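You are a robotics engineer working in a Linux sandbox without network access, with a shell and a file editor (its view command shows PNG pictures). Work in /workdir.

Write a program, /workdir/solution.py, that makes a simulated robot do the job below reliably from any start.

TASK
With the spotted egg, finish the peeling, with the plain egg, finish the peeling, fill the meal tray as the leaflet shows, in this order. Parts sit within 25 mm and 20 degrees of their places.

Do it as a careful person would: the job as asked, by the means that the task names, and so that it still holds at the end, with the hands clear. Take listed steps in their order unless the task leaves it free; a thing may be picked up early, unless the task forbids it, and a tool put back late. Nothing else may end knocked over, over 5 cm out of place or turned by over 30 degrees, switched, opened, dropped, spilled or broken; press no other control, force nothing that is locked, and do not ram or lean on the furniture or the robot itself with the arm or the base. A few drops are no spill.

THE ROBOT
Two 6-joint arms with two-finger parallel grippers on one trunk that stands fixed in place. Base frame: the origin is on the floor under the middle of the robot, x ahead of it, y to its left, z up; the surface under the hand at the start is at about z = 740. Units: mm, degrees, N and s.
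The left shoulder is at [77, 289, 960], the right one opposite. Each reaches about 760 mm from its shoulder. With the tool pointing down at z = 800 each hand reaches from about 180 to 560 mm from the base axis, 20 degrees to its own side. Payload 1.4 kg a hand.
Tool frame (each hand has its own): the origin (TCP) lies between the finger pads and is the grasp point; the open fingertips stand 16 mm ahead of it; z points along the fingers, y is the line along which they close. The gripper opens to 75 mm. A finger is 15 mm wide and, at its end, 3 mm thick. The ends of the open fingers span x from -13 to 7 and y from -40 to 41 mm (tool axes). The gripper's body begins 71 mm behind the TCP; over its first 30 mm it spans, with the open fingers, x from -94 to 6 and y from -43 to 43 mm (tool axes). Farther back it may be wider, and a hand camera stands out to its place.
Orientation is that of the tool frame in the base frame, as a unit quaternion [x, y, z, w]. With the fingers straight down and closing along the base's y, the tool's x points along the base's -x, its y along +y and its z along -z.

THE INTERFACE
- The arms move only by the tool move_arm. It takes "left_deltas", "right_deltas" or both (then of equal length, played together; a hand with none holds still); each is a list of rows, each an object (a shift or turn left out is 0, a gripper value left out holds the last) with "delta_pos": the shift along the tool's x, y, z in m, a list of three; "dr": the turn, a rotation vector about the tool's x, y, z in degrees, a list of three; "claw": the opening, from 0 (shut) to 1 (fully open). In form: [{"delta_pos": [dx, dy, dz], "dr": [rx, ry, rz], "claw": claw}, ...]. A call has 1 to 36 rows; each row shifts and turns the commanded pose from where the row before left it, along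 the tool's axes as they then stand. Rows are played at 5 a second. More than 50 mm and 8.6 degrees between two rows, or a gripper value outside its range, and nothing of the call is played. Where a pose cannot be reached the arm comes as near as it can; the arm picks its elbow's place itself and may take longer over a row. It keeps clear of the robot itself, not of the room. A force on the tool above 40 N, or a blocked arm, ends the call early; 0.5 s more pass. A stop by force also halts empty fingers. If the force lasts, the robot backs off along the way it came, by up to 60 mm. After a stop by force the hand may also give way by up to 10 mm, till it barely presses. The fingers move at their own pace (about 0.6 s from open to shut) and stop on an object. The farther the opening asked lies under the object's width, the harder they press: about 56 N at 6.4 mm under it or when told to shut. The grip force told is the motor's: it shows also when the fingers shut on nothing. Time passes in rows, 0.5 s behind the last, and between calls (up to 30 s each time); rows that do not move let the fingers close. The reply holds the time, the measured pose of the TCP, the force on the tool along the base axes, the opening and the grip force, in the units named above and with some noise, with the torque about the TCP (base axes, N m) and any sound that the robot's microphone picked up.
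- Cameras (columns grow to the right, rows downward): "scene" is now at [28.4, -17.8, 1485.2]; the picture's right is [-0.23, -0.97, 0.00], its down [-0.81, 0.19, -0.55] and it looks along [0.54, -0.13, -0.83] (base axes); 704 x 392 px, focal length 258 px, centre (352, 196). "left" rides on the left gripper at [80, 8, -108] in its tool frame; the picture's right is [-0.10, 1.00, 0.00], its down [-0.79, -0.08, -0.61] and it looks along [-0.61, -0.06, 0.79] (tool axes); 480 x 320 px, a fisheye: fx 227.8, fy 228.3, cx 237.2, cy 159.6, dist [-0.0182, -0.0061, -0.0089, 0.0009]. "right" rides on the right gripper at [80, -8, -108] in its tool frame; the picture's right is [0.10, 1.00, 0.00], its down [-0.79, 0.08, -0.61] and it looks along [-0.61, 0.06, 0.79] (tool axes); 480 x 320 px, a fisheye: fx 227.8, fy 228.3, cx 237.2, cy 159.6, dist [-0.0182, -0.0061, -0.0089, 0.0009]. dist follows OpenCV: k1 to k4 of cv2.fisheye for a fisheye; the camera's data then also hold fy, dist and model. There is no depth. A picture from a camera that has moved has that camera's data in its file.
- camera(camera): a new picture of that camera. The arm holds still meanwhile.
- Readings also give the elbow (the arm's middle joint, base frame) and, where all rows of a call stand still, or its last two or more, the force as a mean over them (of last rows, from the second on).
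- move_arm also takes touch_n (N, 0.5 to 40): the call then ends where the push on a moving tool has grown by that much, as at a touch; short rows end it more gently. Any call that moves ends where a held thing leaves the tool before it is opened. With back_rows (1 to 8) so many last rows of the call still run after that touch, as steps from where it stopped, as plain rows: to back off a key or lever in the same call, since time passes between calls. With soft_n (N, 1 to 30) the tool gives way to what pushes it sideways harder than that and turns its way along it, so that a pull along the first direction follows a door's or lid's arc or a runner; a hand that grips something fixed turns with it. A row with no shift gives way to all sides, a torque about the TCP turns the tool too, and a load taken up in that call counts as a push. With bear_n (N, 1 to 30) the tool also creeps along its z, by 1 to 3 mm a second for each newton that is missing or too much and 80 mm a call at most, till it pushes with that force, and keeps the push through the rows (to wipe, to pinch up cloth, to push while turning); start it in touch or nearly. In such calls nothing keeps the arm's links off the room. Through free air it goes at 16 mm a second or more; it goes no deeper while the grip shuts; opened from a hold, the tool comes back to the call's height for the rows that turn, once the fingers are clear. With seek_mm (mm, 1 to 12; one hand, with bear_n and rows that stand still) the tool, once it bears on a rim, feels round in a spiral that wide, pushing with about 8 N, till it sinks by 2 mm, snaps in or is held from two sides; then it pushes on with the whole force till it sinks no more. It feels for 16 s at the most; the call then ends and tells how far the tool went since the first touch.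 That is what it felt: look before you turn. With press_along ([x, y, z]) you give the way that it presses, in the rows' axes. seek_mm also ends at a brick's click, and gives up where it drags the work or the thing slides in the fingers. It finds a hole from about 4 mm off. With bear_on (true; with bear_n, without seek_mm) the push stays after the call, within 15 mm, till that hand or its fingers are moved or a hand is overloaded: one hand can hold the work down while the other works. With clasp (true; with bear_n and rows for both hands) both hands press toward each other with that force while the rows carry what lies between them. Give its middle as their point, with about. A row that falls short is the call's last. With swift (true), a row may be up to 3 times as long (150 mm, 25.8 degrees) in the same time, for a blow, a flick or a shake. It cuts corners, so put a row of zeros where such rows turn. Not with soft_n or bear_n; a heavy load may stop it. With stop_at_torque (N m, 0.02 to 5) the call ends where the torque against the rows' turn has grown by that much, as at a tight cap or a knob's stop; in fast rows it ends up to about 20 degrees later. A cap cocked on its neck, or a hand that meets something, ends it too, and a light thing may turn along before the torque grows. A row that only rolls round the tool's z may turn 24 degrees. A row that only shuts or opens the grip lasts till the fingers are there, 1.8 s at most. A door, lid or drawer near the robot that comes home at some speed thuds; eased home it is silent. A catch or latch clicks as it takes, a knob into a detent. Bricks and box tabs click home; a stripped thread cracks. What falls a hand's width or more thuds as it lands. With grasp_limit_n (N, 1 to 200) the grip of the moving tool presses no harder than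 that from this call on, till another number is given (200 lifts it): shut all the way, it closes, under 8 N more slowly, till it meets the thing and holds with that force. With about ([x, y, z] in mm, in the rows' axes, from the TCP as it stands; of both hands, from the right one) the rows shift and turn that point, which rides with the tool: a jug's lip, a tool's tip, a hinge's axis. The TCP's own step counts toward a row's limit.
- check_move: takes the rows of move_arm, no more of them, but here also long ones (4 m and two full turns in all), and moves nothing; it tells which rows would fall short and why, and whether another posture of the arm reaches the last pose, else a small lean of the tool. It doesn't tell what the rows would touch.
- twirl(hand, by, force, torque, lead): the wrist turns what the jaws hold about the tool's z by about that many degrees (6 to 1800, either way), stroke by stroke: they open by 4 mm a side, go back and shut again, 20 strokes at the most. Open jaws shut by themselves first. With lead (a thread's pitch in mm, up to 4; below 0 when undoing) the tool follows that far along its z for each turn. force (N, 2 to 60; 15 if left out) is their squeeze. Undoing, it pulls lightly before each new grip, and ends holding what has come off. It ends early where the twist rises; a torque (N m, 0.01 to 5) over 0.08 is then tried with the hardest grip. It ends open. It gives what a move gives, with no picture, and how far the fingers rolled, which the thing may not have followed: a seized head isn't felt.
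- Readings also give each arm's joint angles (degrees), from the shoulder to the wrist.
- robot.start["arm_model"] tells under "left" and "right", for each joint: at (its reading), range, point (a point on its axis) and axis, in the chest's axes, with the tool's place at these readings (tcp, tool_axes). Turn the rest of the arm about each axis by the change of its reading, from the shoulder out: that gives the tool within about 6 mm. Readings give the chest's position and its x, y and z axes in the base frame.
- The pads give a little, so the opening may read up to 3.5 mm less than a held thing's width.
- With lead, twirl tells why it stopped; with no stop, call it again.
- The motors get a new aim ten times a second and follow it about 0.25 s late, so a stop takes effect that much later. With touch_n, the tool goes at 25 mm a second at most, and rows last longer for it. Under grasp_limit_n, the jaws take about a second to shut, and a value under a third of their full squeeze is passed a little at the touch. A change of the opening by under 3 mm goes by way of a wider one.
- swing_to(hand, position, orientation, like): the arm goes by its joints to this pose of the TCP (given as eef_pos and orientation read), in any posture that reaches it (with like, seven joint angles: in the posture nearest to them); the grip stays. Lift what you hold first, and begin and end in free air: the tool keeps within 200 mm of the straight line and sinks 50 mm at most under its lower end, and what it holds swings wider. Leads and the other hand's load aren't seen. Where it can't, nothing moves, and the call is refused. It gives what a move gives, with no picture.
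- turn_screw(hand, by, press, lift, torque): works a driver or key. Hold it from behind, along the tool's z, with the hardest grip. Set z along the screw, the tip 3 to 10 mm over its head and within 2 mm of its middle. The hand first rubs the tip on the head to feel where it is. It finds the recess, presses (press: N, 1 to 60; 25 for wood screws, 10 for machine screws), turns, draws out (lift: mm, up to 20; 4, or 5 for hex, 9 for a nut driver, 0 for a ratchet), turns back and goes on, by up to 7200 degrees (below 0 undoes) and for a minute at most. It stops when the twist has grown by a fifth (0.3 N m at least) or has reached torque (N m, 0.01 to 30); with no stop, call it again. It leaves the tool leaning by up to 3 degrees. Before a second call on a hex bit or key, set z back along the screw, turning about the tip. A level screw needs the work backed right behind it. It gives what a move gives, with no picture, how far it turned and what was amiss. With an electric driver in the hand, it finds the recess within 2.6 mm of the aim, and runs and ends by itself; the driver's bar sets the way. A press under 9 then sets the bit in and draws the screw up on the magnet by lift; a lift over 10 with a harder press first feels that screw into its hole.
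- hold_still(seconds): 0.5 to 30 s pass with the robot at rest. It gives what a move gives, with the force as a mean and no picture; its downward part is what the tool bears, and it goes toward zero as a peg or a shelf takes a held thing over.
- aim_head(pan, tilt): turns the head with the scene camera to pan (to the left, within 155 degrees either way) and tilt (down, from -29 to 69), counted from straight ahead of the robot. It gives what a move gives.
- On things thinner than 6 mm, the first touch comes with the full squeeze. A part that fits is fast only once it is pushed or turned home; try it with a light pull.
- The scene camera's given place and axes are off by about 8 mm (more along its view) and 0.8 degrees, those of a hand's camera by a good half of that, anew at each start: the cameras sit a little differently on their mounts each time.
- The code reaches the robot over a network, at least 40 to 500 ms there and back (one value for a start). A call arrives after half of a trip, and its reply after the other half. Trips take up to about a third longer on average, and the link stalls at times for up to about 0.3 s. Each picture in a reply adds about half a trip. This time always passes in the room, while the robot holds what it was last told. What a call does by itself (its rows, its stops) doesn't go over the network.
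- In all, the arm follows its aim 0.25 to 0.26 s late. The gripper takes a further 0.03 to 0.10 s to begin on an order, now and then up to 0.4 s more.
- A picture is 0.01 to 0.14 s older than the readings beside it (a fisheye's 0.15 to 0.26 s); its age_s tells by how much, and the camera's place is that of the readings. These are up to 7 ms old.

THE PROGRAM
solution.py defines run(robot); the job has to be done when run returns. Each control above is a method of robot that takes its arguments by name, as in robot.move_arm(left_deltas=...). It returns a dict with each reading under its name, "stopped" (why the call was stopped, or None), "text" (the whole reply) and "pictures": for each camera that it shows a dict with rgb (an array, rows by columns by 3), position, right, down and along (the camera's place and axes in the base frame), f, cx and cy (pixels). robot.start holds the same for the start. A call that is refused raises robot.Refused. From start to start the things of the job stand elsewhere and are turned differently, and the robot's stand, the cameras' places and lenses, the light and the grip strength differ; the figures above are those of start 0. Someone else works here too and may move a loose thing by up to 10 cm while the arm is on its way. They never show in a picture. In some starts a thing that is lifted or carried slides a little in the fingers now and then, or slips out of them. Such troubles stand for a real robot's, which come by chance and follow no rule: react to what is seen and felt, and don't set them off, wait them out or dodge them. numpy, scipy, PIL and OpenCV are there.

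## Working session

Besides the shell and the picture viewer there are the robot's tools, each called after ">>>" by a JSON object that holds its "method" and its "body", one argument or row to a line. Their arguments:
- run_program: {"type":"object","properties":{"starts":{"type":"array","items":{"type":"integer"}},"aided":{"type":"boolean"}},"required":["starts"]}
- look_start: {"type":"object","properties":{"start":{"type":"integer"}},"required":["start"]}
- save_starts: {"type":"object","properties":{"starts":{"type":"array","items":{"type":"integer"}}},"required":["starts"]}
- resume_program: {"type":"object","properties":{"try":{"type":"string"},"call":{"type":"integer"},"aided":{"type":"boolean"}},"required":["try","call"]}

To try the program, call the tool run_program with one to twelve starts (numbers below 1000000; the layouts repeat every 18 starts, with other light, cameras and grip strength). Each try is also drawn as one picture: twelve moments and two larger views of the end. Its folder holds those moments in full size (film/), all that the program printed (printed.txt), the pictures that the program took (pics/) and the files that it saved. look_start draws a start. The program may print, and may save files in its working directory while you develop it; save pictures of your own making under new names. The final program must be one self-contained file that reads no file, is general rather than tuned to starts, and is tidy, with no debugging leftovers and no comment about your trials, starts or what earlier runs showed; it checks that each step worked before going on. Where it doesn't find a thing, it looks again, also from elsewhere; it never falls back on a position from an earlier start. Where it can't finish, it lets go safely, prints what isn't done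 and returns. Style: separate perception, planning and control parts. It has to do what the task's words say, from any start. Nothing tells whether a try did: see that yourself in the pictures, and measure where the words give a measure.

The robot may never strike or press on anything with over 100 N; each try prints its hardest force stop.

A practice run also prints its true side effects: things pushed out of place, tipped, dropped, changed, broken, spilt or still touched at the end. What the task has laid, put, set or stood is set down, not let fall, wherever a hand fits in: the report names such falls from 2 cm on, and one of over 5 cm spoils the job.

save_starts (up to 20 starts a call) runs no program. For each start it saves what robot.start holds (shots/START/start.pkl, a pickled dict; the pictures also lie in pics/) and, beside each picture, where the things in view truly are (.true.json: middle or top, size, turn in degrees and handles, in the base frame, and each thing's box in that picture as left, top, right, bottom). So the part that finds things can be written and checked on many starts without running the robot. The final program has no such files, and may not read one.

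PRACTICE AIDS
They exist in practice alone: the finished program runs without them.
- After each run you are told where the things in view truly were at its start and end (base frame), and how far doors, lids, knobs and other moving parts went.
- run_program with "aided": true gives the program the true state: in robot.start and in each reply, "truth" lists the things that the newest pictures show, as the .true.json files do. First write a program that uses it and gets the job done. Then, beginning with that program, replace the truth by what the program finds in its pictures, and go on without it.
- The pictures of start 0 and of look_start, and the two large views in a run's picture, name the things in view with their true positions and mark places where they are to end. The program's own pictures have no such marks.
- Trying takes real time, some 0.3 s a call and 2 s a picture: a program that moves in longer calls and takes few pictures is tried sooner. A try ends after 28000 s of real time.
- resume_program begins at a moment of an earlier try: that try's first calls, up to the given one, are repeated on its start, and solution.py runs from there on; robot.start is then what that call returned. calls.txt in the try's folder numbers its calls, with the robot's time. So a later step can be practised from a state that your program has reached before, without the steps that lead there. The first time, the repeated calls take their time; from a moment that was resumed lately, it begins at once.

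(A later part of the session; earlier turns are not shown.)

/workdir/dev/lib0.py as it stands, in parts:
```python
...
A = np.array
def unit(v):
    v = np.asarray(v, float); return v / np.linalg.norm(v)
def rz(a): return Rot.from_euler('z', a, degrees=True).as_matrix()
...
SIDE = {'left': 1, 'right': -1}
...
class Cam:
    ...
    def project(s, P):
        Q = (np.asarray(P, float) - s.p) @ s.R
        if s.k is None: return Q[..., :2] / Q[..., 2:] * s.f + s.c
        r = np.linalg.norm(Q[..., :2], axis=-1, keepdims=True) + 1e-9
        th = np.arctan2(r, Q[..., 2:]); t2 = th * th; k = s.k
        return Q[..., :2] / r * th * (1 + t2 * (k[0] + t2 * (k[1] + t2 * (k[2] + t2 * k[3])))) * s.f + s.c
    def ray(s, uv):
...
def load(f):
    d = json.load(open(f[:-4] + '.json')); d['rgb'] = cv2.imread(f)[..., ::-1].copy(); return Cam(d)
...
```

View /workdir/tmp/a.png

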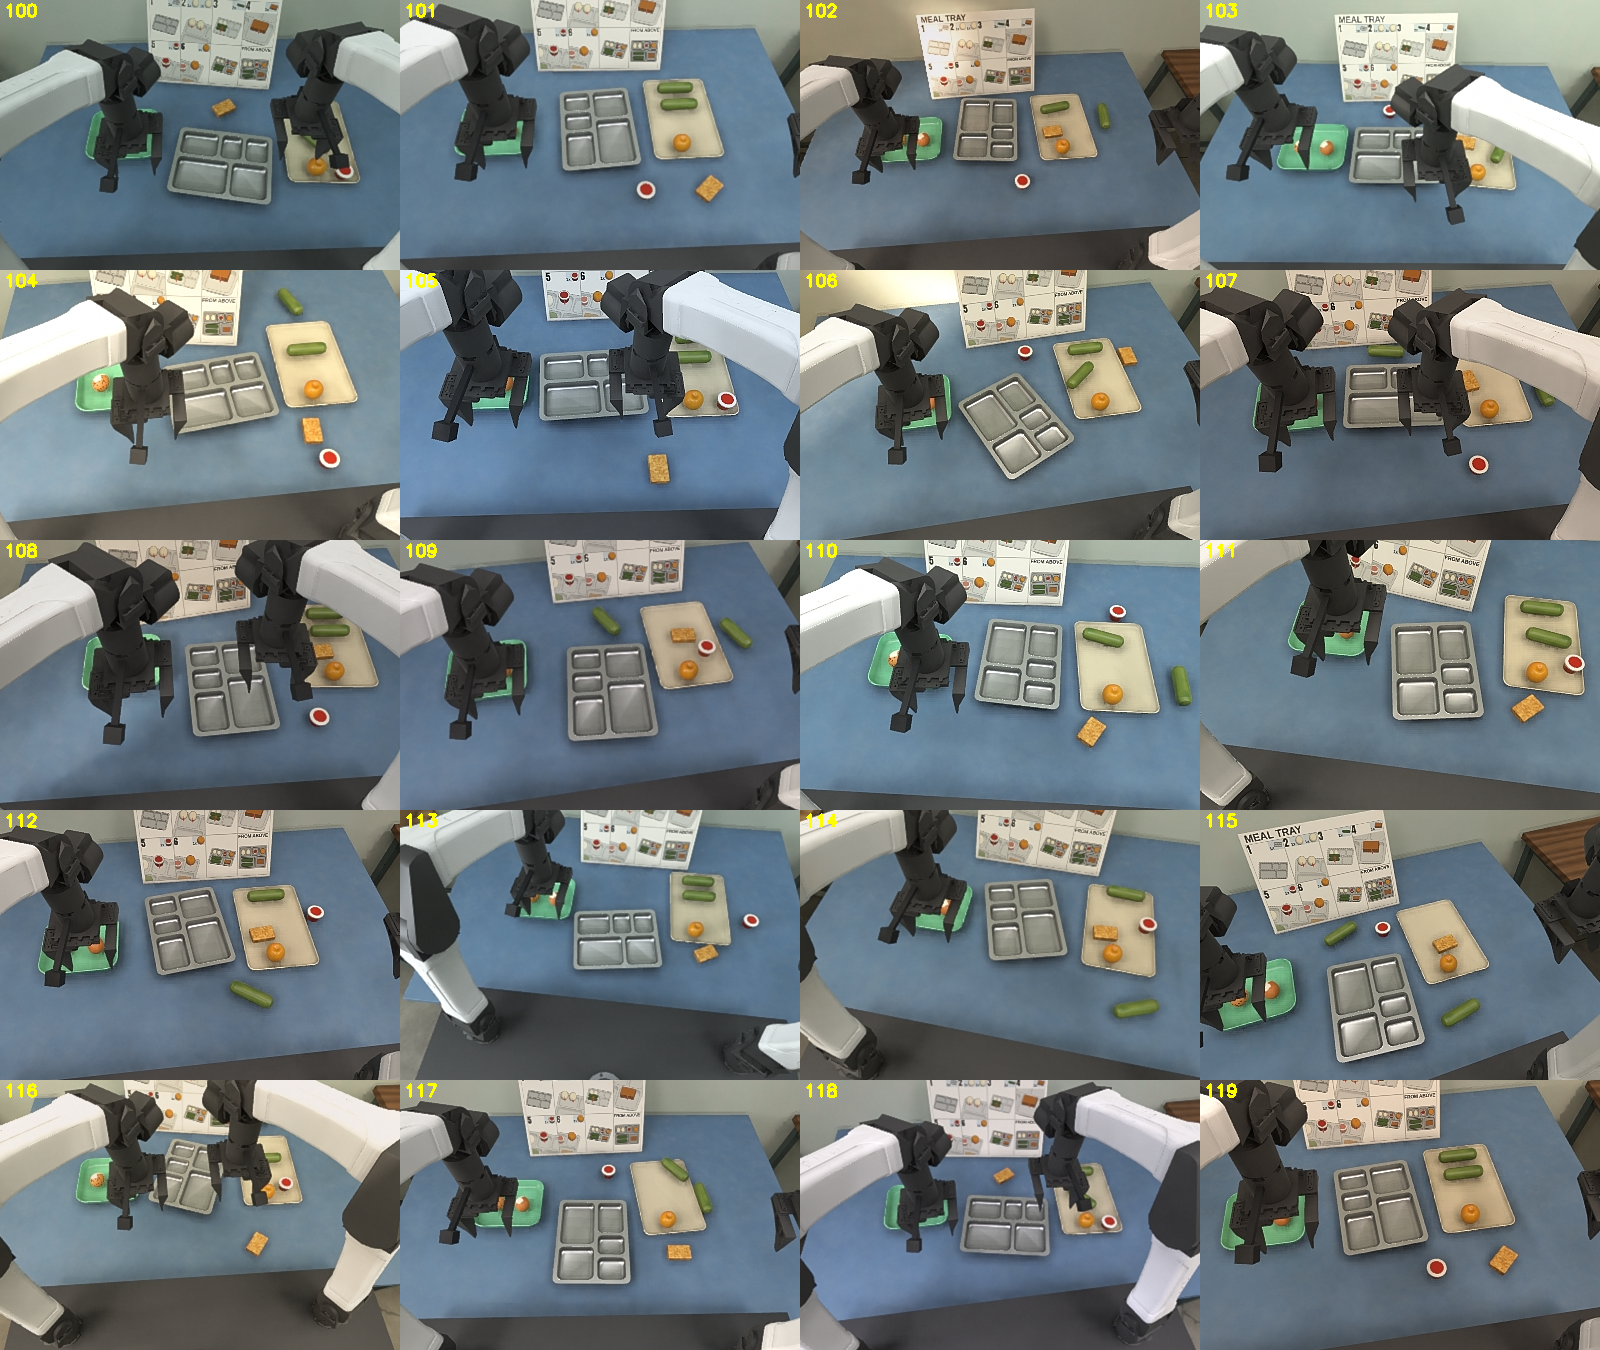

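```bash
mkdir -p /workdir/dev && cd /workdir && cat > dev/per0.py <<'E'
exec(open('/workdir/dev/lib0.py').read())
from scipy.optimize import least_squares
from scipy.ndimage import map_coordinates
def rrect(l, w, r, z, n=7):
    out = []
    for k, (sx, sy) in enumerate(((1, 1), (-1, 1), (-1, -1), (1, -1))):
        a = np.radians(90 * k + np.linspace(0, 90, n))
        out.append(np.c_[sx * (l / 2 - r) + r * np.cos(a), sy * (w / 2 - r) + r * np.sin(a), np.full(n, z)])
    return np.vstack(out)
def outline(cam, V, step=4.0):
    """3D points along the silhouette of a convex vertex set, with a second point a little farther along"""
    d = V - cam.p; c = unit(d.mean(0)); u = unit(np.cross(c, [0.1, 0.2, 1.1] if abs(c[2]) < .9 else [1, 0, 0])); v = np.cross(c, u)
    w = np.maximum(d @ c, 1e-3)
    idx = cv2.convexHull((np.c_[d @ u, d @ v] / w[:, None] * 1000).astype(np.float32), returnPoints=False)[:, 0]
    H = V[np.r_[idx, idx[0]]]
    s = np.r_[0, np.cumsum(np.linalg.norm(np.diff(H, axis=0), axis=1))]
    t = np.linspace(0, s[-1], max(24, int(s[-1] / step)), endpoint=False)
    at = lambda t: np.stack([np.interp(t % s[-1], s, H[:, k]) for k in range(3)], 1)
    return at(t), at(t + 1.0) - at(t - 1.0)
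def edges(cam, P, T, centre, score, free, reach, minstep):
    uv = cam.project(P); tg = cam.project(P + T * .5) - uv
    n = np.c_[tg[:, 1], -tg[:, 0]]; n /= np.linalg.norm(n, axis=1, keepdims=True) + 1e-9
    out = cam.project(centre + (P - centre) * 1.02) - uv
    n *= np.sign(np.sum(n * out))
    k = np.arange(-reach - 3, reach + 3.01, .5)
    xy = uv[:, None] + n[:, None] * k[None, :, None]
    S = map_coordinates(score, [xy[..., 1], xy[..., 0]], order=1, mode='nearest')
    F = map_coordinates(free.astype(np.float32), [xy[..., 1], xy[..., 0]], order=1, cval=0) > .99
    ker = np.r_[[.5, .75, 1, 1, 1, .6], 0, [-.6, -1, -1, -1, -.75, -.5]]; ker /= ker[:6].sum()
    W = np.lib.stride_tricks.sliding_window_view
    G = W(S, 13, axis=1) @ ker; G[~W(F, 13, axis=1).all(-1)] = -9
    i = np.clip(G.argmax(1), 1, G.shape[1] - 2); r = np.arange(len(P))
    a, b, c = G[r, i - 1], G[r, i], G[r, i + 1]
    ok = (b > minstep) & (a > -9) & (c > -9) & (b >= a) & (b >= c)
    off = k[6:-6][i] + .5 * np.clip(.5 * (a - c) / np.minimum(a - 2 * b + c, -1e-6), -.5, .5)
    return uv + n * off[:, None], n, ok
def chroma(rgb):
    f = cv2.GaussianBlur(rgb.astype(np.float32), (0, 0), .7) + 8
    return f / f.sum(-1, keepdims=True)
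def freemask(cam):
    g = cv2.GaussianBlur(cam.rgb, (0, 0), 1).astype(np.float32)
    dark = (g.max(-1) < 62) & (g.max(-1) - g.min(-1) < 14)
    return cv2.dilate(dark.astype(np.uint8), np.ones((3, 3))) == 0
import copy
def moved(cam, x, about):
    c = copy.copy(cam); R = Rot.from_rotvec(x[3:], degrees=True).as_matrix()
    c.R = R @ cam.R; c.p = about + x[:3] + R @ (cam.p - about); return c
def fitcam(cam, bodies, about, x=None, reaches=(25, 15, 8, 4, 3, 3), vis=None):
    x = np.zeros(6) if x is None else x; free = freemask(cam)
    for reach in reaches:
        c = moved(cam, x, about); obs = []
        for V, score, ms in bodies:
            P, T = outline(c, V); e, n, ok = edges(c, P, T, V.mean(0), score, free, reach, ms)
            obs.append((P[ok], e[ok], n[ok]))
        P, e, n = (np.vstack(k) for k in zip(*obs))
        f = lambda x: np.r_[np.sum((moved(cam, x, about).project(P) - e) * n, 1), x[:3] / 15, x[3:] / 5]
        sol = least_squares(f, x, loss='cauchy', f_scale=max(.5, reach / 6)); x = sol.x
    r = sol.fun[:-6]
    if vis is not None:
        c = moved(cam, x, about)
        for q, rr in zip(e, r): cv2.circle(vis, tuple(np.round(q).astype(int)), 1, (0, 255, 0) if abs(rr) < 1 else (255, 0, 0), -1)
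    return x, r, (P, e, n)
E
cat > tmp/t.py <<'E'
exec(open('/workdir/dev/per0.py').read())
import sys
out={}
ims=[]
for s in (1,2,3,5,13):
    D=pickle.load(open(f'runs/012_start{s}/log.pkl','rb')); T={t['name']:t for t in D['things']}
    def place(V,t): return V@rz(t['yaw']).T+A(t['centre'][:2]+[740.])
    dish=place(np.vstack([rrect(210,180,32,30),rrect(180,150,25,0)]),T['green peeling dish'])
    tray=place(rrect(280,216,18,26),T['steel meal tray'])
    x=None;prev=None
    for l in D['log'][1:]:
        if l['tag'] not in('dish','tray'): continue
        cam=Cam(l['pic']); ch=chroma(cam.rgb); h=l['cam']; tcp=A(l['read'][h+'_eef_pos'])
        bodies=[(dish,ch[...,1]-ch[...,2],.06)] if l['tag']=='dish' else [(tray,ch[...,0]-ch[...,2],.06),(dish,ch[...,1]-ch[...,2],.06)]
        vis=cam.rgb.copy()
        x,r,obs=fitcam(cam,bodies,tcp,vis=vis)
        print(s,h,l['tag'],tcp,'dp',x[:3],'drot',x[3:],'n',len(r),'in',(abs(r)<1).mean().round(2),'q',A(l['read'][h+'_joint angles']).round())
        if s==1: ims.append(vis[::-1,::-1,::-1])
while len(ims)%3: ims.append(ims[0]*0)
cv2.imwrite('tmp/a.png',np.vstack([np.hstack(ims[i:i+3]) for i in range(0,len(ims),3)]))
E
python tmp/t.py
```

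```text
1 left dish [558.3 227.3 906.6] dp [-3.4 -0.6  0.2] drot [ 1.9 -1.2 -0.9] n 118 in 0.92 q [ 8. 54.  0. 42. 69. 90.  0.]
1 left dish [556.5 229.7 833.4] dp [-1.4 -1.1 -0.2] drot [ 1.5 -0.7 -1.4] n 124 in 0.92 q [ 8. 62.  0. 44. 65. 90. -0.]
1 left dish [539.2 210.7 827.5] dp [-0.1  0.1  0. ] drot [ 0.2 -1.6 -1.4] n 108 in 0.95 q [ 15.  60.   0.  49.  71.  90. -73.]
1 left dish [551.7 212.9 829.9] dp [ 1.2 -0.7  0. ] drot [ 0.5 -0.5 -2. ] n 120 in 0.89 q [ 13.  66.   0.  36.  73.  90. -36.]
1 left dish [545.6 248.9 826.6] dp [-1.7 -2.6 -0.3] drot [ 1.5  0.8 -1.6] n 117 in 0.94 q [ 1. 61.  0. 48. 72. 90. 72.]
1 left tray [454.2 -81.8 906.8] dp [ 2.5 -0.5 -4. ] drot [ 2.  -0.9 -0.6] n 180 in 0.93 q [41. 52.  0. 49. 54. 88. 36.]
1 left tray [446.6 -97.5 863.2] dp [ 2.3  1.  -3. ] drot [ 1.2 -1.3 -0.7] n 121 in 1.0 q [46. 56.  0. 49. 49. 90.  0.]
1 right tray [450.4 -75.4 925.5] dp [  7.8   3.3 -13.9] drot [ 1.9  2.8 -4.4] n 253 in 0.98 q [30. 50.  0. 45. 80. 90.  0.]
1 right tray [448.6 -97.8 849.9] dp [ 15.9  -4.3 -11.9] drot [ 1.3  2.3 -4.1] n 174 in 0.95 q [22. 37.  0. 86. 48. 88. 62.]
1 right tray [430.9 -67.2 849.7] dp [ -8.   -3.8 -17.7] drot [ 1.4  3.5 -4.4] n 204 in 1.0 q [ 38.  37.   0.  86.  48.  91. -62.]
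1 right tray [448.6 -76.3 860. ] dp [  7.6   6.8 -11.5] drot [ 2.8  3.3 -2.3] n 256 in 0.96 q [ 30.  24.   0. 108.  14.  90.  -0.]
2 left dish [559.6 278.9 905.7] dp [-6.6  3.5  0.9] drot [-2.1 -1.5  0.8] n 118 in 0.97 q [ 2. 52.  0. 45. 67. 90.  0.]
2 left dish [560.9 279.3 836.2] dp [-5.9  3.6  0.9] drot [-2.2 -1.4  0.8] n 125 in 0.92 q [ 2. 60.  0. 46. 64. 90.  0.]
2 left dish [542.6 261.5 827.2] dp [ 2.3  7.9 -0.8] drot [-2.5  0.1  1.4] n 111 in 0.95 q [ 10.  59.   0.  52.  70.  90. -73.]
2 left dish [555.  265.5 833.2] dp [-3.   6.1 -0.3] drot [-2.7 -0.9  0.7] n 126 in 0.87 q [  7.  64.   0.  40.  71.  90. -36.]
2 left dish [542.7 299.6 827.2] dp [-2.  -3.   3.4] drot [-1.7 -1.5  1.1] n 114 in 0.89 q [-5. 58.  0. 52. 70. 90. 72.]
2 left tray [566.3 -13.5 910. ] dp [-4.1  2.3 -1.2] drot [-1.4  0.3  0.2] n 187 in 0.98 q [29. 55.  0. 45. 45. 88. 37.]
2 left tray [565.9 -26.9 865.9] dp [-1.2  7.8 -3.2] drot [-1.9  0.3  0.2] n 132 in 1.0 q [33. 60.  0. 45. 40. 90.  0.]
2 right tray [566.5 -12.3 936.2] dp [ 5.9  8.  -2.7] drot [ 0.7 -0.6 -0.7] n 301 in 0.98 q [30. 53.  0. 42. 50. 90.  1.]
2 right tray [569.6 -30.7 857.8] dp [ 9.8  2.  -4.9] drot [-0.2 -0.7 -0.9] n 147 in 0.99 q [23. 64.  0. 37. 58. 88. 64.]
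2 right tray [557.3 -25.  852.6] dp [ 9.7  5.1 -4.3] drot [ 0.3 -0.6 -0.8] n 254 in 0.98 q [27. 74.  0. 17. 69. 89. 26.]
2 right tray [543.6 -44.4 845.7] dp [ 7.7 -5.6 -3.8] drot [-0.2 -1.3 -0.7] n 143 in 1.0 q [ 28.  48.   0.  68.  44. 104.  97.]
3 left dish [557.1 278.7 908.5] dp [-3.2 -0.5  1.4] drot [-0.7 -2.5  0.6] n 115 in 0.97 q [ 2. 51.  0. 47. 67. 90.  0.]
3 left dish [557.2 279.1 834.4] dp [-3.2 -1.   0.6] drot [-0.5 -2.6  0.6] n 125 in 0.92 q [ 2. 60.  0. 47. 63. 90.  0.]
3 left dish [542.8 259.7 827.4] dp [-1.   1.8 -0.3] drot [-1.  -1.   0.8] n 111 in 0.96 q [ 10.  59.   0.  52.  70.  90. -72.]
3 left dish [554.3 264.9 834.2] dp [-3.2 -1.3 -0.4] drot [-1.2 -2.2  0.1] n 126 in 0.87 q [  7.  64.   0.  39.  72.  90. -36.]
3 left dish [544.  299.9 827.1] dp [ 1.2 -1.8  1.4] drot [-0.2 -1.7  0.4] n 114 in 0.91 q [-5. 59.  0. 52. 70. 90. 72.]
3 left tray [462.8  -9.4 905.1] dp [-2.  -5.  -2.3] drot [-0.6 -1.5  0.4] n 268 in 0.94 q [34. 53.  0. 45. 68. 89. 36.]
3 left tray [460.5 -20.4 858.1] dp [-3.6 -2.8 -3. ] drot [-1.  -1.7  0.3] n 181 in 0.96 q [39. 56.  0. 48. 60. 90.  0.]
3 right tray [463.    2.  927.2] dp [ -0.9 -11.6  -1.8] drot [ 0.5  2.2 -1.6] n 270 in 0.91 q [37. 56.  0. 33. 76. 90.  0.]
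3 right tray [462.5 -19.4 848.3] dp [-3.8 -1.3  0.7] drot [-0.2  1.6 -2.2] n 211 in 0.96 q [30. 49.  0. 64. 56. 89. 62.]
3 right tray [439.2   9.9 848.1] dp [  1.1 -12.   -1.9] drot [-0.4  0.9 -2.2] n 215 in 1.0 q [ 44.  49.   0.  64.  57.  91. -62.]
3 right tray [457.8   2.7 858.5] dp [-5.4 -9.  -4.1] drot [ 0.2  2.1 -0.8] n 292 in 0.98 q [37. 34.  0. 93. 19. 90. -0.]
5 left dish [558.7 279.5 904.5] dp [-11.    1.1   2.7] drot [ 0.6  1.2 -3.2] n 116 in 0.96 q [ 2. 52.  0. 45. 68. 90.  0.]
5 left dish [558.6 280.  836. ] dp [-8.4  1.1  4.7] drot [ 0.5  1.7 -3.2] n 118 in 0.98 q [ 2. 60.  0. 47. 63. 90.  0.]
5 left dish [540.5 260.9 826.8] dp [-1.8  6.4  5.2] drot [-0.5  1.2 -3.1] n 107 in 0.97 q [ 10.  59.   0.  52.  70.  90. -72.]
5 left dish [554.8 264.4 833.9] dp [-5.6  2.6  5.1] drot [-0.2  1.5 -3.8] n 107 in 0.93 q [  7.  64.   0.  41.  70.  90. -36.]
5 left dish [544.2 299.4 829.6] dp [-3.3 -9.9  6.8] drot [ 0.3  2.6 -3.2] n 117 in 0.85 q [-5. 59.  0. 51. 70. 90. 72.]
5 left tray [416.3   6.7 905.7] dp [-5.5  6.5  1.4] drot [ 2.7  1.  -3. ] n 253 in 0.98 q [36. 44.  0. 61. 65. 89. 35.]
5 left tray [412.3  -5.1 856.9] dp [-1.8 11.2  1.2] drot [ 2.4  0.9 -3. ] n 172 in 0.99 q [41. 48.  0. 63. 58. 90.  0.]
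5 right tray [411.9  20.9 925.1] dp [ 3.   3.1 -4.3] drot [ 1.3 -1.5 -1.5] n 205 in 1.0 q [42. 52.  0. 41. 77. 90.  0.]
5 right tray [414.1  -2.9 848. ] dp [ 1.4  1.5 -4.5] drot [ 0.9 -2.5 -1.2] n 219 in 0.97 q [35. 42.  0. 77. 52. 89. 62.]
5 right tray [389.6  25.5 847.9] dp [ 1.4  5.9 -2.7] drot [ 0.4 -1.5 -1.7] n 203 in 0.98 q [ 50.  42.   0.  77.  51.  91. -62.]
5 right tray [408.   19.6 858.1] dp [5.  3.3 0.6] drot [ 1.8 -0.4 -0.6] n 223 in 0.96 q [ 42.  29.   0. 101.  16.  90.  -0.]
13 left dish [556.6 282.4 908.2] dp [ 3.7 -2.  -3.3] drot [-1.8 -1.6  0.2] n 96 in 0.93 q [ 2. 51.  0. 47. 67. 90. -0.]
13 left dish [557.1 281.2 837.5] dp [ 5.2 -2.6 -3.1] drot [-1.6 -1.   0.4] n 90 in 0.93 q [ 2. 59.  0. 48. 63. 90. -0.]
13 left dish [541.1 260.9 826.5] dp [ 2.6 -0.4 -5.8] drot [-1.2  3.9  0.9] n 84 in 1.0 q [ 10.  58.   0.  52.  70.  90. -73.]
13 left dish [555.2 265.  834.1] dp [ 1.4 -7.3 -5.2] drot [-1.8 -0.2  0. ] n 95 in 0.91 q [  7.  64.   0.  40.  71.  90. -36.]
13 left dish [542.7 299.1 827.2] dp [ 7.1  4.3 -4.1] drot [-1.  -0.7  0.8] n 107 in 0.86 q [-5. 59.  0. 51. 71. 90. 72.]
13 left tray [533.5  16.2 909. ] dp [ 8.8 -5.  -2.6] drot [-0.8  0.2  0.3] n 183 in 0.96 q [28. 53.  0. 46. 56. 88. 36.]
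13 left tray [530.4   3.  862.9] dp [ 4.7 -5.5 -4.4] drot [-1.1  0.4 -0.1] n 149 in 0.96 q [32. 57.  0. 48. 50. 90.  0.]
13 right tray [531.8  21.7 928.5] dp [-0.9 -1.1 -1.7] drot [-2.2 -0.7  3.1] n 258 in 0.98 q [34. 58.  0. 33. 59. 90.  0.]
13 right tray [528.6  -0.  847.5] dp [ 0.2 -0.1  0. ] drot [-2.2 -0.3  3.3] n 199 in 0.93 q [28. 68.  0. 29. 68. 89. 63.]
13 right tray [517.6   3.3 849. ] dp [-3.3 -3.7  0.6] drot [-1.9 -0.6  3.2] n 275 in 0.93 q [31. 74.  0. 16. 74. 89. 29.]
13 right tray [505.1 -14.9 847.3] dp [ 2.6 -1.8  1.6] drot [-2.9  0.9  2.9] n 136 in 1.0 q [ 34.  49.   0.  65.  54. 109. 102.]
```

View /workdir/tmp/a.png

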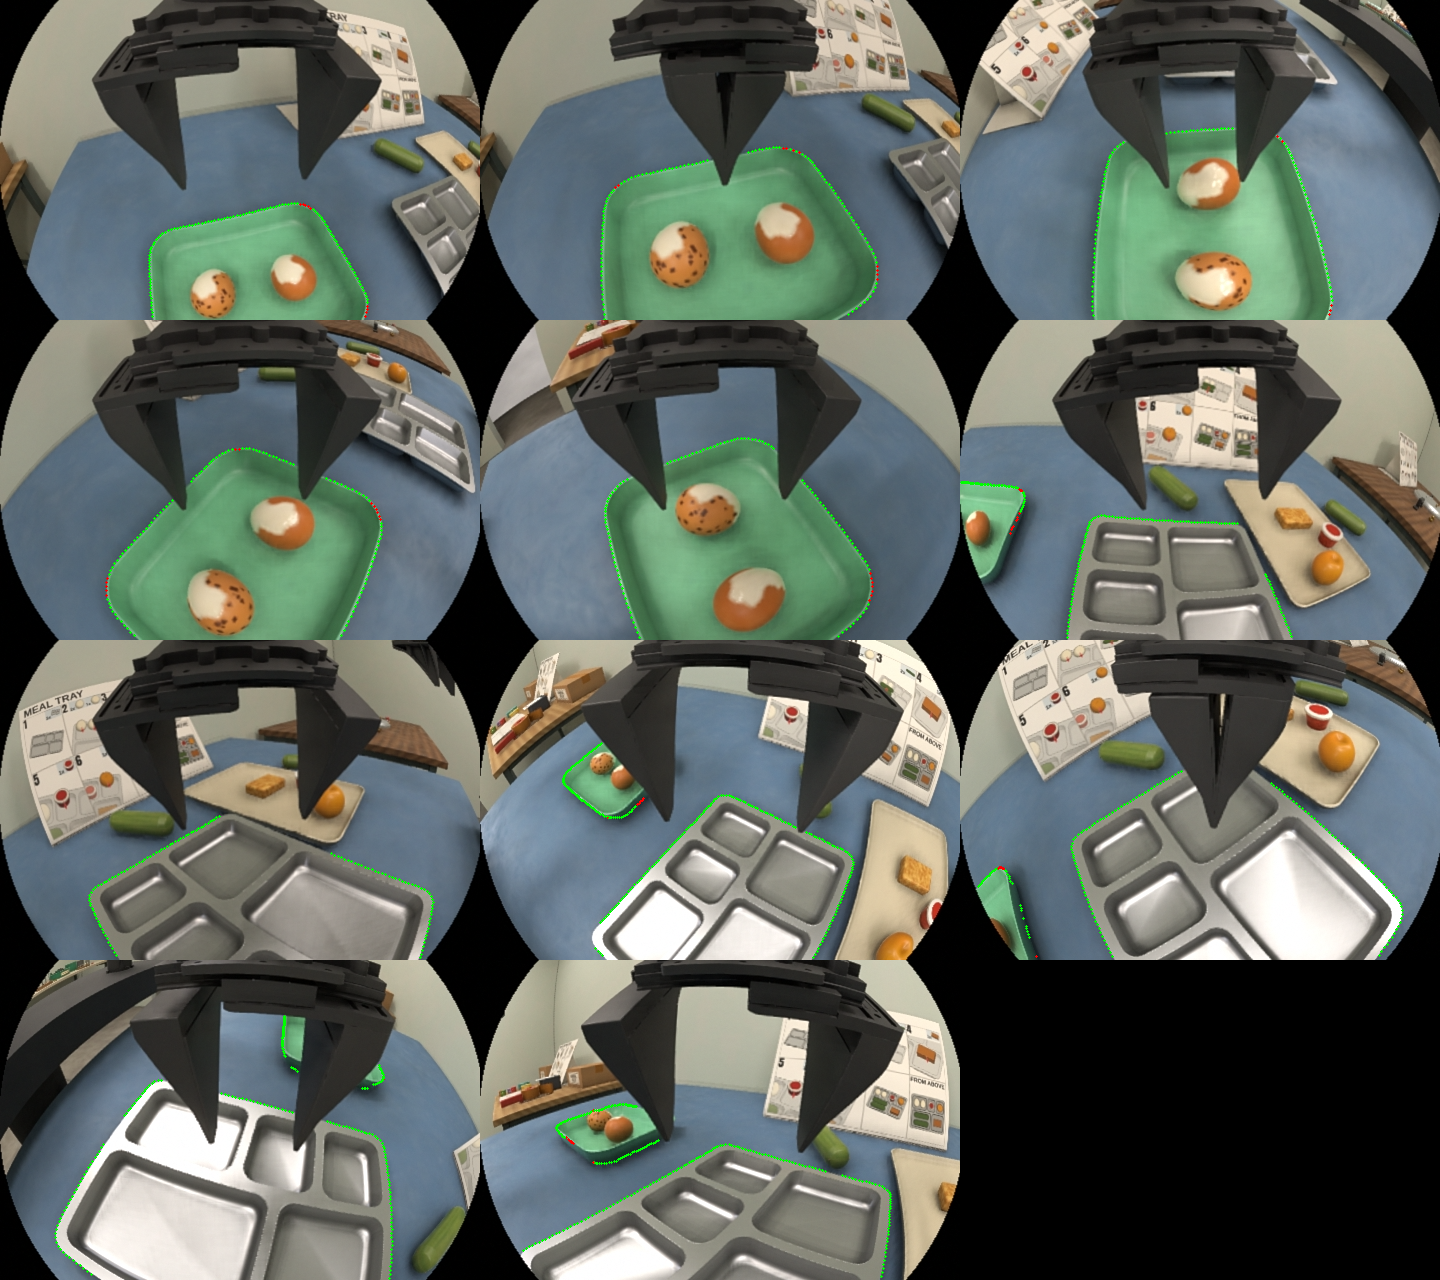

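```bash
cd /workdir && cat > tmp/t.py <<'E'
exec(open('/workdir/dev/per0.py').read())
ims=[]
for s in list(range(0,18))+list(range(100,120)):
    S=pickle.load(open(f'shots/{s}/start.pkl','rb'))
    for h in ('left','right'):
        c=Cam(S['pictures'][h]); p=A(S[h+'_eef_pos']); R=Rot.from_quat(S[h+'_orientation']).as_matrix()
        if s in(0,1,2,100,101): print(s,h,(c.p-p)@R,(R.T@c.R).round(3).ravel()*100,c.f,c.c,c.k*100,S[h+'_opening'])
        if s<12: ims.append(cv2.resize(c.rgb[100:230,130:350,::-1],None,fx=1.2,fy=1.2,interpolation=cv2.INTER_CUBIC))
cv2.imwrite('tmp/a.png',np.vstack([np.hstack(ims[i:i+6]) for i in range(0,len(ims),6)]))
im=cv2.imread('runs/012_start1/pics/006_left.png'); im2=cv2.imread('runs/012_start1/pics/008_left.png')
cv2.imwrite('tmp/b.png',np.hstack([cv2.resize(i[115:320,100:400],None,fx=2.6,fy=2.6,interpolation=cv2.INTER_CUBIC) for i in (im,im2)]))
E
python tmp/t.py
```

```text
0 left [  80.     8.5 -108. ] [ -9.6 -78.8 -60.8  99.5  -7.5  -5.9   0.1 -61.1  79.2] [227.8 228.3] [237.2 159.6] [-1.8 -0.6 -0.9  0.1] 74.8
0 right [  80.2   -8.7 -107.5] [  9.9 -78.7 -60.8  99.5   7.9   6.    0.  -61.1  79.1] [227.8 228.3] [237.2 159.6] [-1.8 -0.6 -0.9  0.1] 74.7
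1 left [  79.3    8.  -107.7] [ -9.7 -78.8 -60.8  99.5  -7.7  -5.8  -0.1 -61.1  79.2] [227.8 228.3] [237.2 159.6] [-1.8 -0.6 -0.9  0.1] 74.9
1 right [  80.4   -7.3 -107.4] [  9.9 -78.7 -60.9  99.5   7.8   6.1  -0.  -61.2  79.1] [227.8 228.3] [237.2 159.6] [-1.8 -0.6 -0.9  0.1] 74.9
2 left [  80.4    7.6 -107.7] [ -9.7 -78.7 -61.   99.5  -7.6  -6.1   0.1 -61.3  79. ] [227.8 228.3] [237.2 159.6] [-1.8 -0.6 -0.9  0.1] 75.0
2 right [  78.9   -8.2 -107.7] [  9.7 -78.8 -60.9  99.5   7.7   5.9   0.  -61.1  79.1] [227.8 228.3] [237.2 159.6] [-1.8 -0.6 -0.9  0.1] 74.9
100 left [  79.4    7.9 -107.8] [ -9.7 -78.7 -61.   99.5  -7.6  -6.    0.1 -61.3  79. ] [227.8 228.3] [237.2 159.6] [-1.8 -0.6 -0.9  0.1] 74.8
100 right [  80.5   -7.2 -107.3] [  9.7 -78.7 -60.9  99.5   7.8   5.8   0.2 -61.2  79.1] [227.8 228.3] [237.2 159.6] [-1.8 -0.6 -0.9  0.1] 75.1
101 left [  79.3    7.3 -107.8] [ -9.7 -78.6 -61.   99.5  -7.7  -5.9  -0.1 -61.3  79. ] [227.8 228.3] [237.2 159.6] [-1.8 -0.6 -0.9  0.1] 75.1
101 right [  79.2   -7.4 -107.3] [  9.7 -78.7 -60.9  99.5   7.7   5.9   0.  -61.2  79.1] [227.8 228.3] [237.2 159.6] [-1.8 -0.6 -0.9  0.1] 75.2[ WARN:0@0.971] global loadsave.cpp:275 findDecoder imread_('runs/012_start1/pics/006_left.png'): can't open/read file: check file path/integrity
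[ WARN:0@0.972] global loadsave.cpp:275 findDecoder imread_('runs/012_start1/pics/008_left.png'): can't open/read file: check file path/integrity
Traceback (most recent call last):
  File "/workdir/tmp/t.py", line 11, in <module>
    cv2.imwrite('tmp/b.png',np.hstack([cv2.resize(i[115:320,100:400],None,fx=2.6,fy=2.6,interpolation=cv2.INTER_CUBIC) for i in (im,im2)]))
                                                  ~^^^^^^^^^^^^^^^^^
TypeError: 'NoneType' object is not subscriptable
```

View /workdir/tmp/a.png

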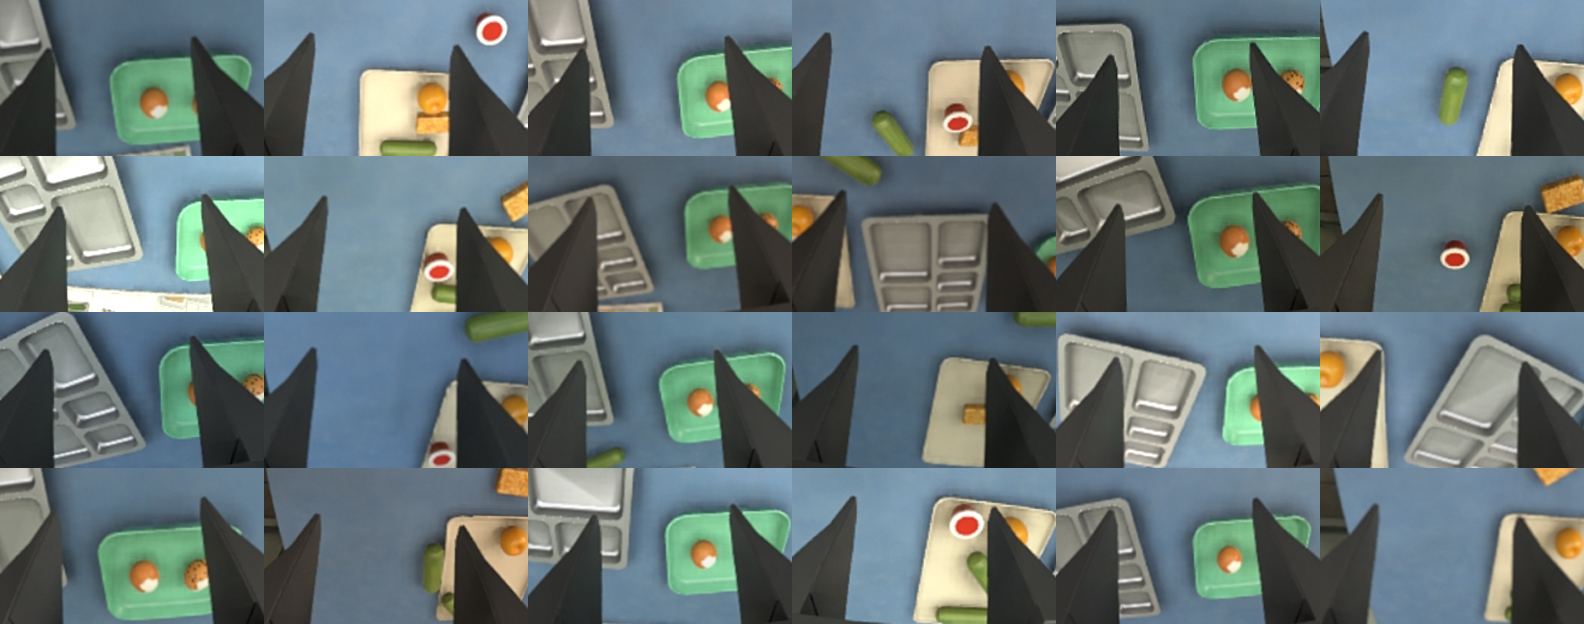

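View /workdir/tmp/b.png

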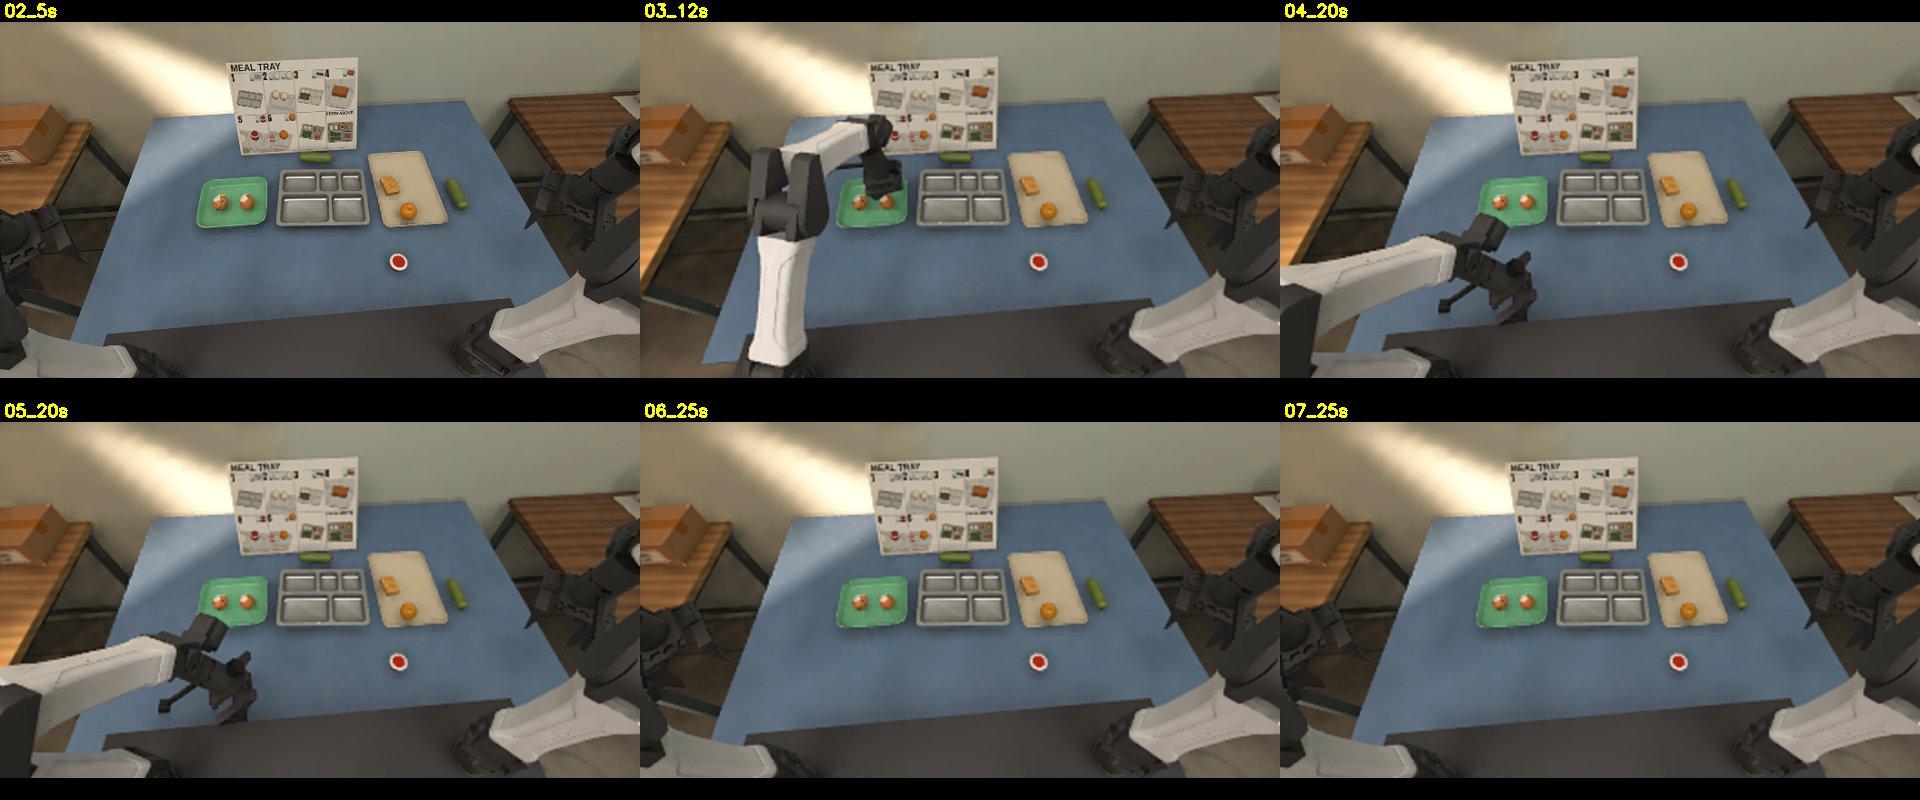

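```bash
cd /workdir && cat > tmp/t.py <<'E'
exec(open('/workdir/dev/per0.py').read())
def finger_lines(cam,p,R,sg):
    # brute force: tip guess, then rows below the tip
    g=cv2.GaussianBlur(cam.rgb.astype(np.float32),(0,0),.6)
    v=g.max(-1)
    t=cam.project(p+R@A([3,sg*38.5,16]))
    ref=np.median(v[int(t[1])+35:int(t[1])+45,int(t[0]+sg*12)-3:int(t[0]+sg*12)+4])
    m=(v<ref*1.25+6).astype(np.uint8)
    n,lab=cv2.connectedComponents(m); m=lab==lab[int(t[1])+40,int(t[0]+sg*12)]
    x0,y0=int(t[0])-25,int(t[1])-20
    sub=m[y0:y0+70,x0:x0+50]; ys=np.where(sub.any(1))[0]; ty=y0+ys[0]
    if ys[0]==0: return None
    I=[];O=[]
    for y in range(ty+4,ty+32):
        xs=np.where(m[y,int(t[0])-45:int(t[0])+45])[0]+int(t[0])-45
        res=[]
        for x,d in((xs[0],-1),(xs[-1],1)):
            pr=v[y,x-2*d:x+6*d:d]; lo,hi=pr[0],pr[-2:].mean(); k=np.argmax(pr>(lo+hi)/2)
            if k==0: return None
            res.append((x+d*(k-1-2+((lo+hi)/2-pr[k-1])/(pr[k]-pr[k-1])),y))
        I.append(res[0 if sg>0 else 1]);O.append(res[1 if sg>0 else 0])
    out=[]
    for L in(I,O):
        L=A(L); f=lambda c:np.polyval(c,L[:,1]-ty)-L[:,0]; s=least_squares(f,np.polyfit(L[:,1]-ty,L[:,0],1),loss='cauchy',f_scale=.3)
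        if np.median(abs(s.fun))>.3: return None
        out.append(s.x)
    ya=(out[1][1]-out[0][1])/(out[0][0]-out[1][0])
    return A([np.polyval(out[0],ya),ty+ya]),A([np.polyval(out[0],ya+35),ty+ya+35]),A([np.polyval(out[1],ya+35),ty+ya+35]),A([np.polyval(out[0],0),ty])
res={}
for s in list(range(0,18))+list(range(100,120)):
    S=pickle.load(open(f'shots/{s}/start.pkl','rb'))
    for h in ('left','right'):
        c=Cam(S['pictures'][h]); p=A(S[h+'_eef_pos']); R=Rot.from_quat(S[h+'_orientation']).as_matrix()
        f=[finger_lines(c,p,R,sg) for sg in(1,-1)]
        res.setdefault((h,'cam'),[]).append(np.r_[(c.p-p)@R,(R.T@c.R).ravel()])
        if f[0] is None or f[1] is None: continue
        res.setdefault(h,[]).append(A(f))
for h in('left','right'):
    r=A(res[h]); m=r.mean(0); print(h,len(r),'mean',m.reshape(2,-1),'sd',r.std(0)[:,0].ravel(),'sep',np.linalg.norm(r[:,0,0]-r[:,1,0],axis=1).std())
    k=A(res[h,'cam']).mean(0); print(k[:3],k[3:].round(4).tolist())
    c.p=k[:3]; c.R=k[3:].reshape(3,3)
    for i,sg in enumerate((1,-1)):
        d=c.ray(m[i]); print(sg,[(c.p+x*(sg*37.5-c.p[1])/x[1]).round(1) for x in d[[0,1,3]]], 'outer ray', [ (c.p+d[2]*(xx-c.p[0])/d[2][0]).round(1) for xx in (3,7)], 'z16',(c.p+d[3]*(16-c.p[2])/d[3][2]).round(1))
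E
python tmp/t.py
```

```text
left 19 mean [[291.1 120.3 294.  155.3 319.4 155.3 291.8 128.4]
 [180.  129.  181.9 164.  155.9 164.  180.5 138.6]] sd [4.3 3.9 4.4 4.1] sep 3.1516435060448993
[  79.8    7.7 -107.8] [-0.097, -0.787, -0.6093, 0.9953, -0.0767, -0.0593, -0.0001, -0.6121, 0.7907]
1 [array([ 5.4, 37.5, 27.8]), array([-14.3,  37.5,  14.2]), array([ 0.7, 37.5, 24.9])] outer ray [array([  3. ,  46.6, -10.1]), array([  7. ,  44.5, -15.2])] z16 [ 6.  35.5 16. ]
-1 [array([  9.4, -37.5,  21.7]), array([ -8.5, -37.5,   6.7]), array([  4.4, -37.5,  17.6])] outer ray [array([  3. , -48.7,  -6.3]), array([  7. , -45.8, -11.6])] z16 [  5.3 -36.9  16. ]
right 17 mean [[292.7 128.2 291.2 163.2 317.1 163.2 292.2 138.8]
 [181.2 119.  178.2 154.  153.1 154.  180.4 127.8]] sd [4.7 3.5 5.1 3.9] sep 4.118037589311036
[  79.8   -7.7 -107.4] [0.0978, -0.787, -0.6091, 0.9952, 0.0774, 0.0599, -0.0, -0.6121, 0.7908]
1 [array([ 8.1, 37.5, 25.6]), array([-9.8, 37.5,  9.6]), array([ 2.5, 37.5, 20.8])] outer ray [array([ 3. , 48.1, -5.1]), array([  7. ,  45.2, -10.4])] z16 [ 5.4 35.8 16. ]
-1 [array([  9.5, -37.5,  22.4]), array([ -9.2, -37.5,   9.2]), array([  4.6, -37.5,  19.3])] outer ray [array([  3. , -48. ,  -8.6]), array([  7. , -45.9, -13.7])] z16 [  6.6 -36.7  16. ]
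```

```bash
cd /workdir && cat >> dev/per0.py <<'E'

FING = A([[10.5, 36.0, 20.0], [-8.5, 37.0, 6.0], [5.0, 46.8, -10.5]])
def finger_edges(F=None):
    F = FING if F is None else F
    P, T, N = [], [], []
    t = np.linspace(.33, 1, 12)[:, None]
    for sg in (1, -1):
        a, i, o = F * [1, sg, 1]
        for b, other in ((i, o), (o, i)):
            P.append(a + t * (b - a)); T.append(np.tile(unit(b - a), (len(t), 1))); N.append(a + t * (other - a))
    return np.vstack(P), np.vstack(T), np.vstack(N)
def mount(cam, p, R, F=None, vis=None):
    """camera shift in the tool frame"""
    P, T, N = finger_edges(F); P, N, T = P @ R.T + p, N @ R.T + p, T @ R.T
    dark = -np.log(cv2.GaussianBlur(cam.rgb.max(-1).astype(np.float32), (0, 0), .6) + 10)
    uv = cam.project(P); tg = cam.project(P + T) - uv
    n = np.c_[tg[:, 1], -tg[:, 0]]; n /= np.linalg.norm(n, axis=1, keepdims=True)
    n *= np.sign(np.sum(n * (uv - cam.project(N)), 1))[:, None]
    g = np.stack(np.meshgrid(np.arange(-12, 12.1, 1.5), np.arange(-12, 12.1, 1.5), np.arange(-20, 20.1, 4)), -1).reshape(-1, 3) @ cam.R.T
    q = cam.project(P[None] - g[:, None])
    at = lambda q: map_coordinates(dark, [q[..., 1], q[..., 0]], order=1)
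    x = np.r_[g[np.clip(at(q - 1.5 * n) - at(q + 2 * n), -.3, .3).sum(1).argmax()], 0, 0, 0]
    lin = -cv2.GaussianBlur(cam.rgb.max(-1).astype(np.float32), (0, 0), .6)
    for reach in (3, 2):
        c = moved(cam, x, cam.p); uv = c.project(P)
        k = np.arange(-reach - 1, reach + 1.01, .25); xy = uv[:, None] + n[:, None] * k[None, :, None]
        S = map_coordinates(lin, [xy[..., 1], xy[..., 0]], order=1); G = np.maximum(S[:, :-4] - S[:, 4:], 0)
        w = np.maximum(G - .5 * G.max(1, keepdims=True), 0) + 1e-9; off = (w * k[2:-2]).sum(1) / w.sum(1); ok = G.max(1) > 4
        e = uv + n * off[:, None]
        f = lambda x: np.r_[np.sum((moved(cam, x, cam.p).project(P) - e) * n, 1)[ok], x[3:] / .5]
        sol = least_squares(f, x, loss='cauchy', f_scale=.5); x = sol.x
    r = np.full(len(P), np.nan); r[ok] = sol.fun[:-3]
    return np.r_[x[:3] @ R, x[3:] @ R], r, (e, n, ok)
E
cat > tmp/t.py <<'E'
exec(open('/workdir/dev/per0.py').read())
np.set_printoptions(precision=2)
data=[]
for s in list(range(0,18))+list(range(100,120)):
    S=pickle.load(open(f'shots/{s}/start.pkl','rb'))
    for h in ('left','right'):
        c=Cam(S['pictures'][h]); p=A(S[h+'_eef_pos']); R=Rot.from_quat(S[h+'_orientation']).as_matrix()
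        c.p=p+R@A([80,8*SIDE[h],-107.6])
        data.append((s,h,c,p,R))
F=FING.copy()
for it in range(3):
    out=[mount(c,p,R,F) for s,h,c,p,R in data]
    good=[np.mean(abs(o[1])<.6)>.7 for o in out]
    X=A([o[0] for o,g in zip(out,good) if g]); print(sum(good),'mean',X.mean(0),'sd',X.std(0),'rms',np.nanmedian(abs(A([o[1] for o in out]))))
    m=X.mean(0)*[1,0,1,0,0,0]
    def f(v):
        G=F.copy(); G[0,:2]=v[:2]; G[1,[0,2]]=v[2:4]; G[2,1:]=v[4:6]; P=finger_edges(G)[0]; r=[]
        for (s,h,c,p,R),(x,_,(e,n,ok)),g in zip(data,out,good):
            if g: y=x-m; r.append(np.sum((moved(c,np.r_[R@y[:3],R@y[3:]],c.p).project(P@R.T+p)-e)*n,1)[ok])
        return np.r_[np.concatenate(r),.05*(v-v0)]
    v0=np.r_[F[0,:2],F[1,[0,2]],F[2,1:]]; v=least_squares(f,v0,loss='cauchy',f_scale=.5).x
    F[0,:2]=v[:2]; F[1,[0,2]]=v[2:4]; F[2,1:]=v[4:6]; print(F.round(2).tolist())
print([(d[0],d[1],round(np.mean(abs(o[1])<.6),2)) for d,o,g in zip(data,out,good) if not g])
E
python tmp/t.py
```

```text
75 mean [ 0.07  0.38 -0.09 -0.01 -0.11  0.01] sd [3.95 3.5  4.73 0.58 0.18 0.11] rms 0.17975962184046737
[[9.12, 37.51, 20.0], [-14.03, 37.0, 2.29], [5.0, 46.87, -11.97]]
76 mean [-0.04  0.32 -1.17  0.    0.04 -0.  ] sd [4.01 3.36 4.81 0.46 0.03 0.06] rms 0.18079550576186643
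[[10.42, 36.55, 20.0], [-13.72, 37.0, 2.37], [5.0, 46.87, -10.41]]
76 mean [ 0.04  0.34  0.13  0.01  0.01 -0.  ] sd [3.99 3.5  4.76 0.59 0.03 0.05] rms 0.1649383554332673
[[10.77, 36.23, 20.0], [-10.48, 37.0, 4.32], [5.0, 46.94, -11.2]]
[]
```

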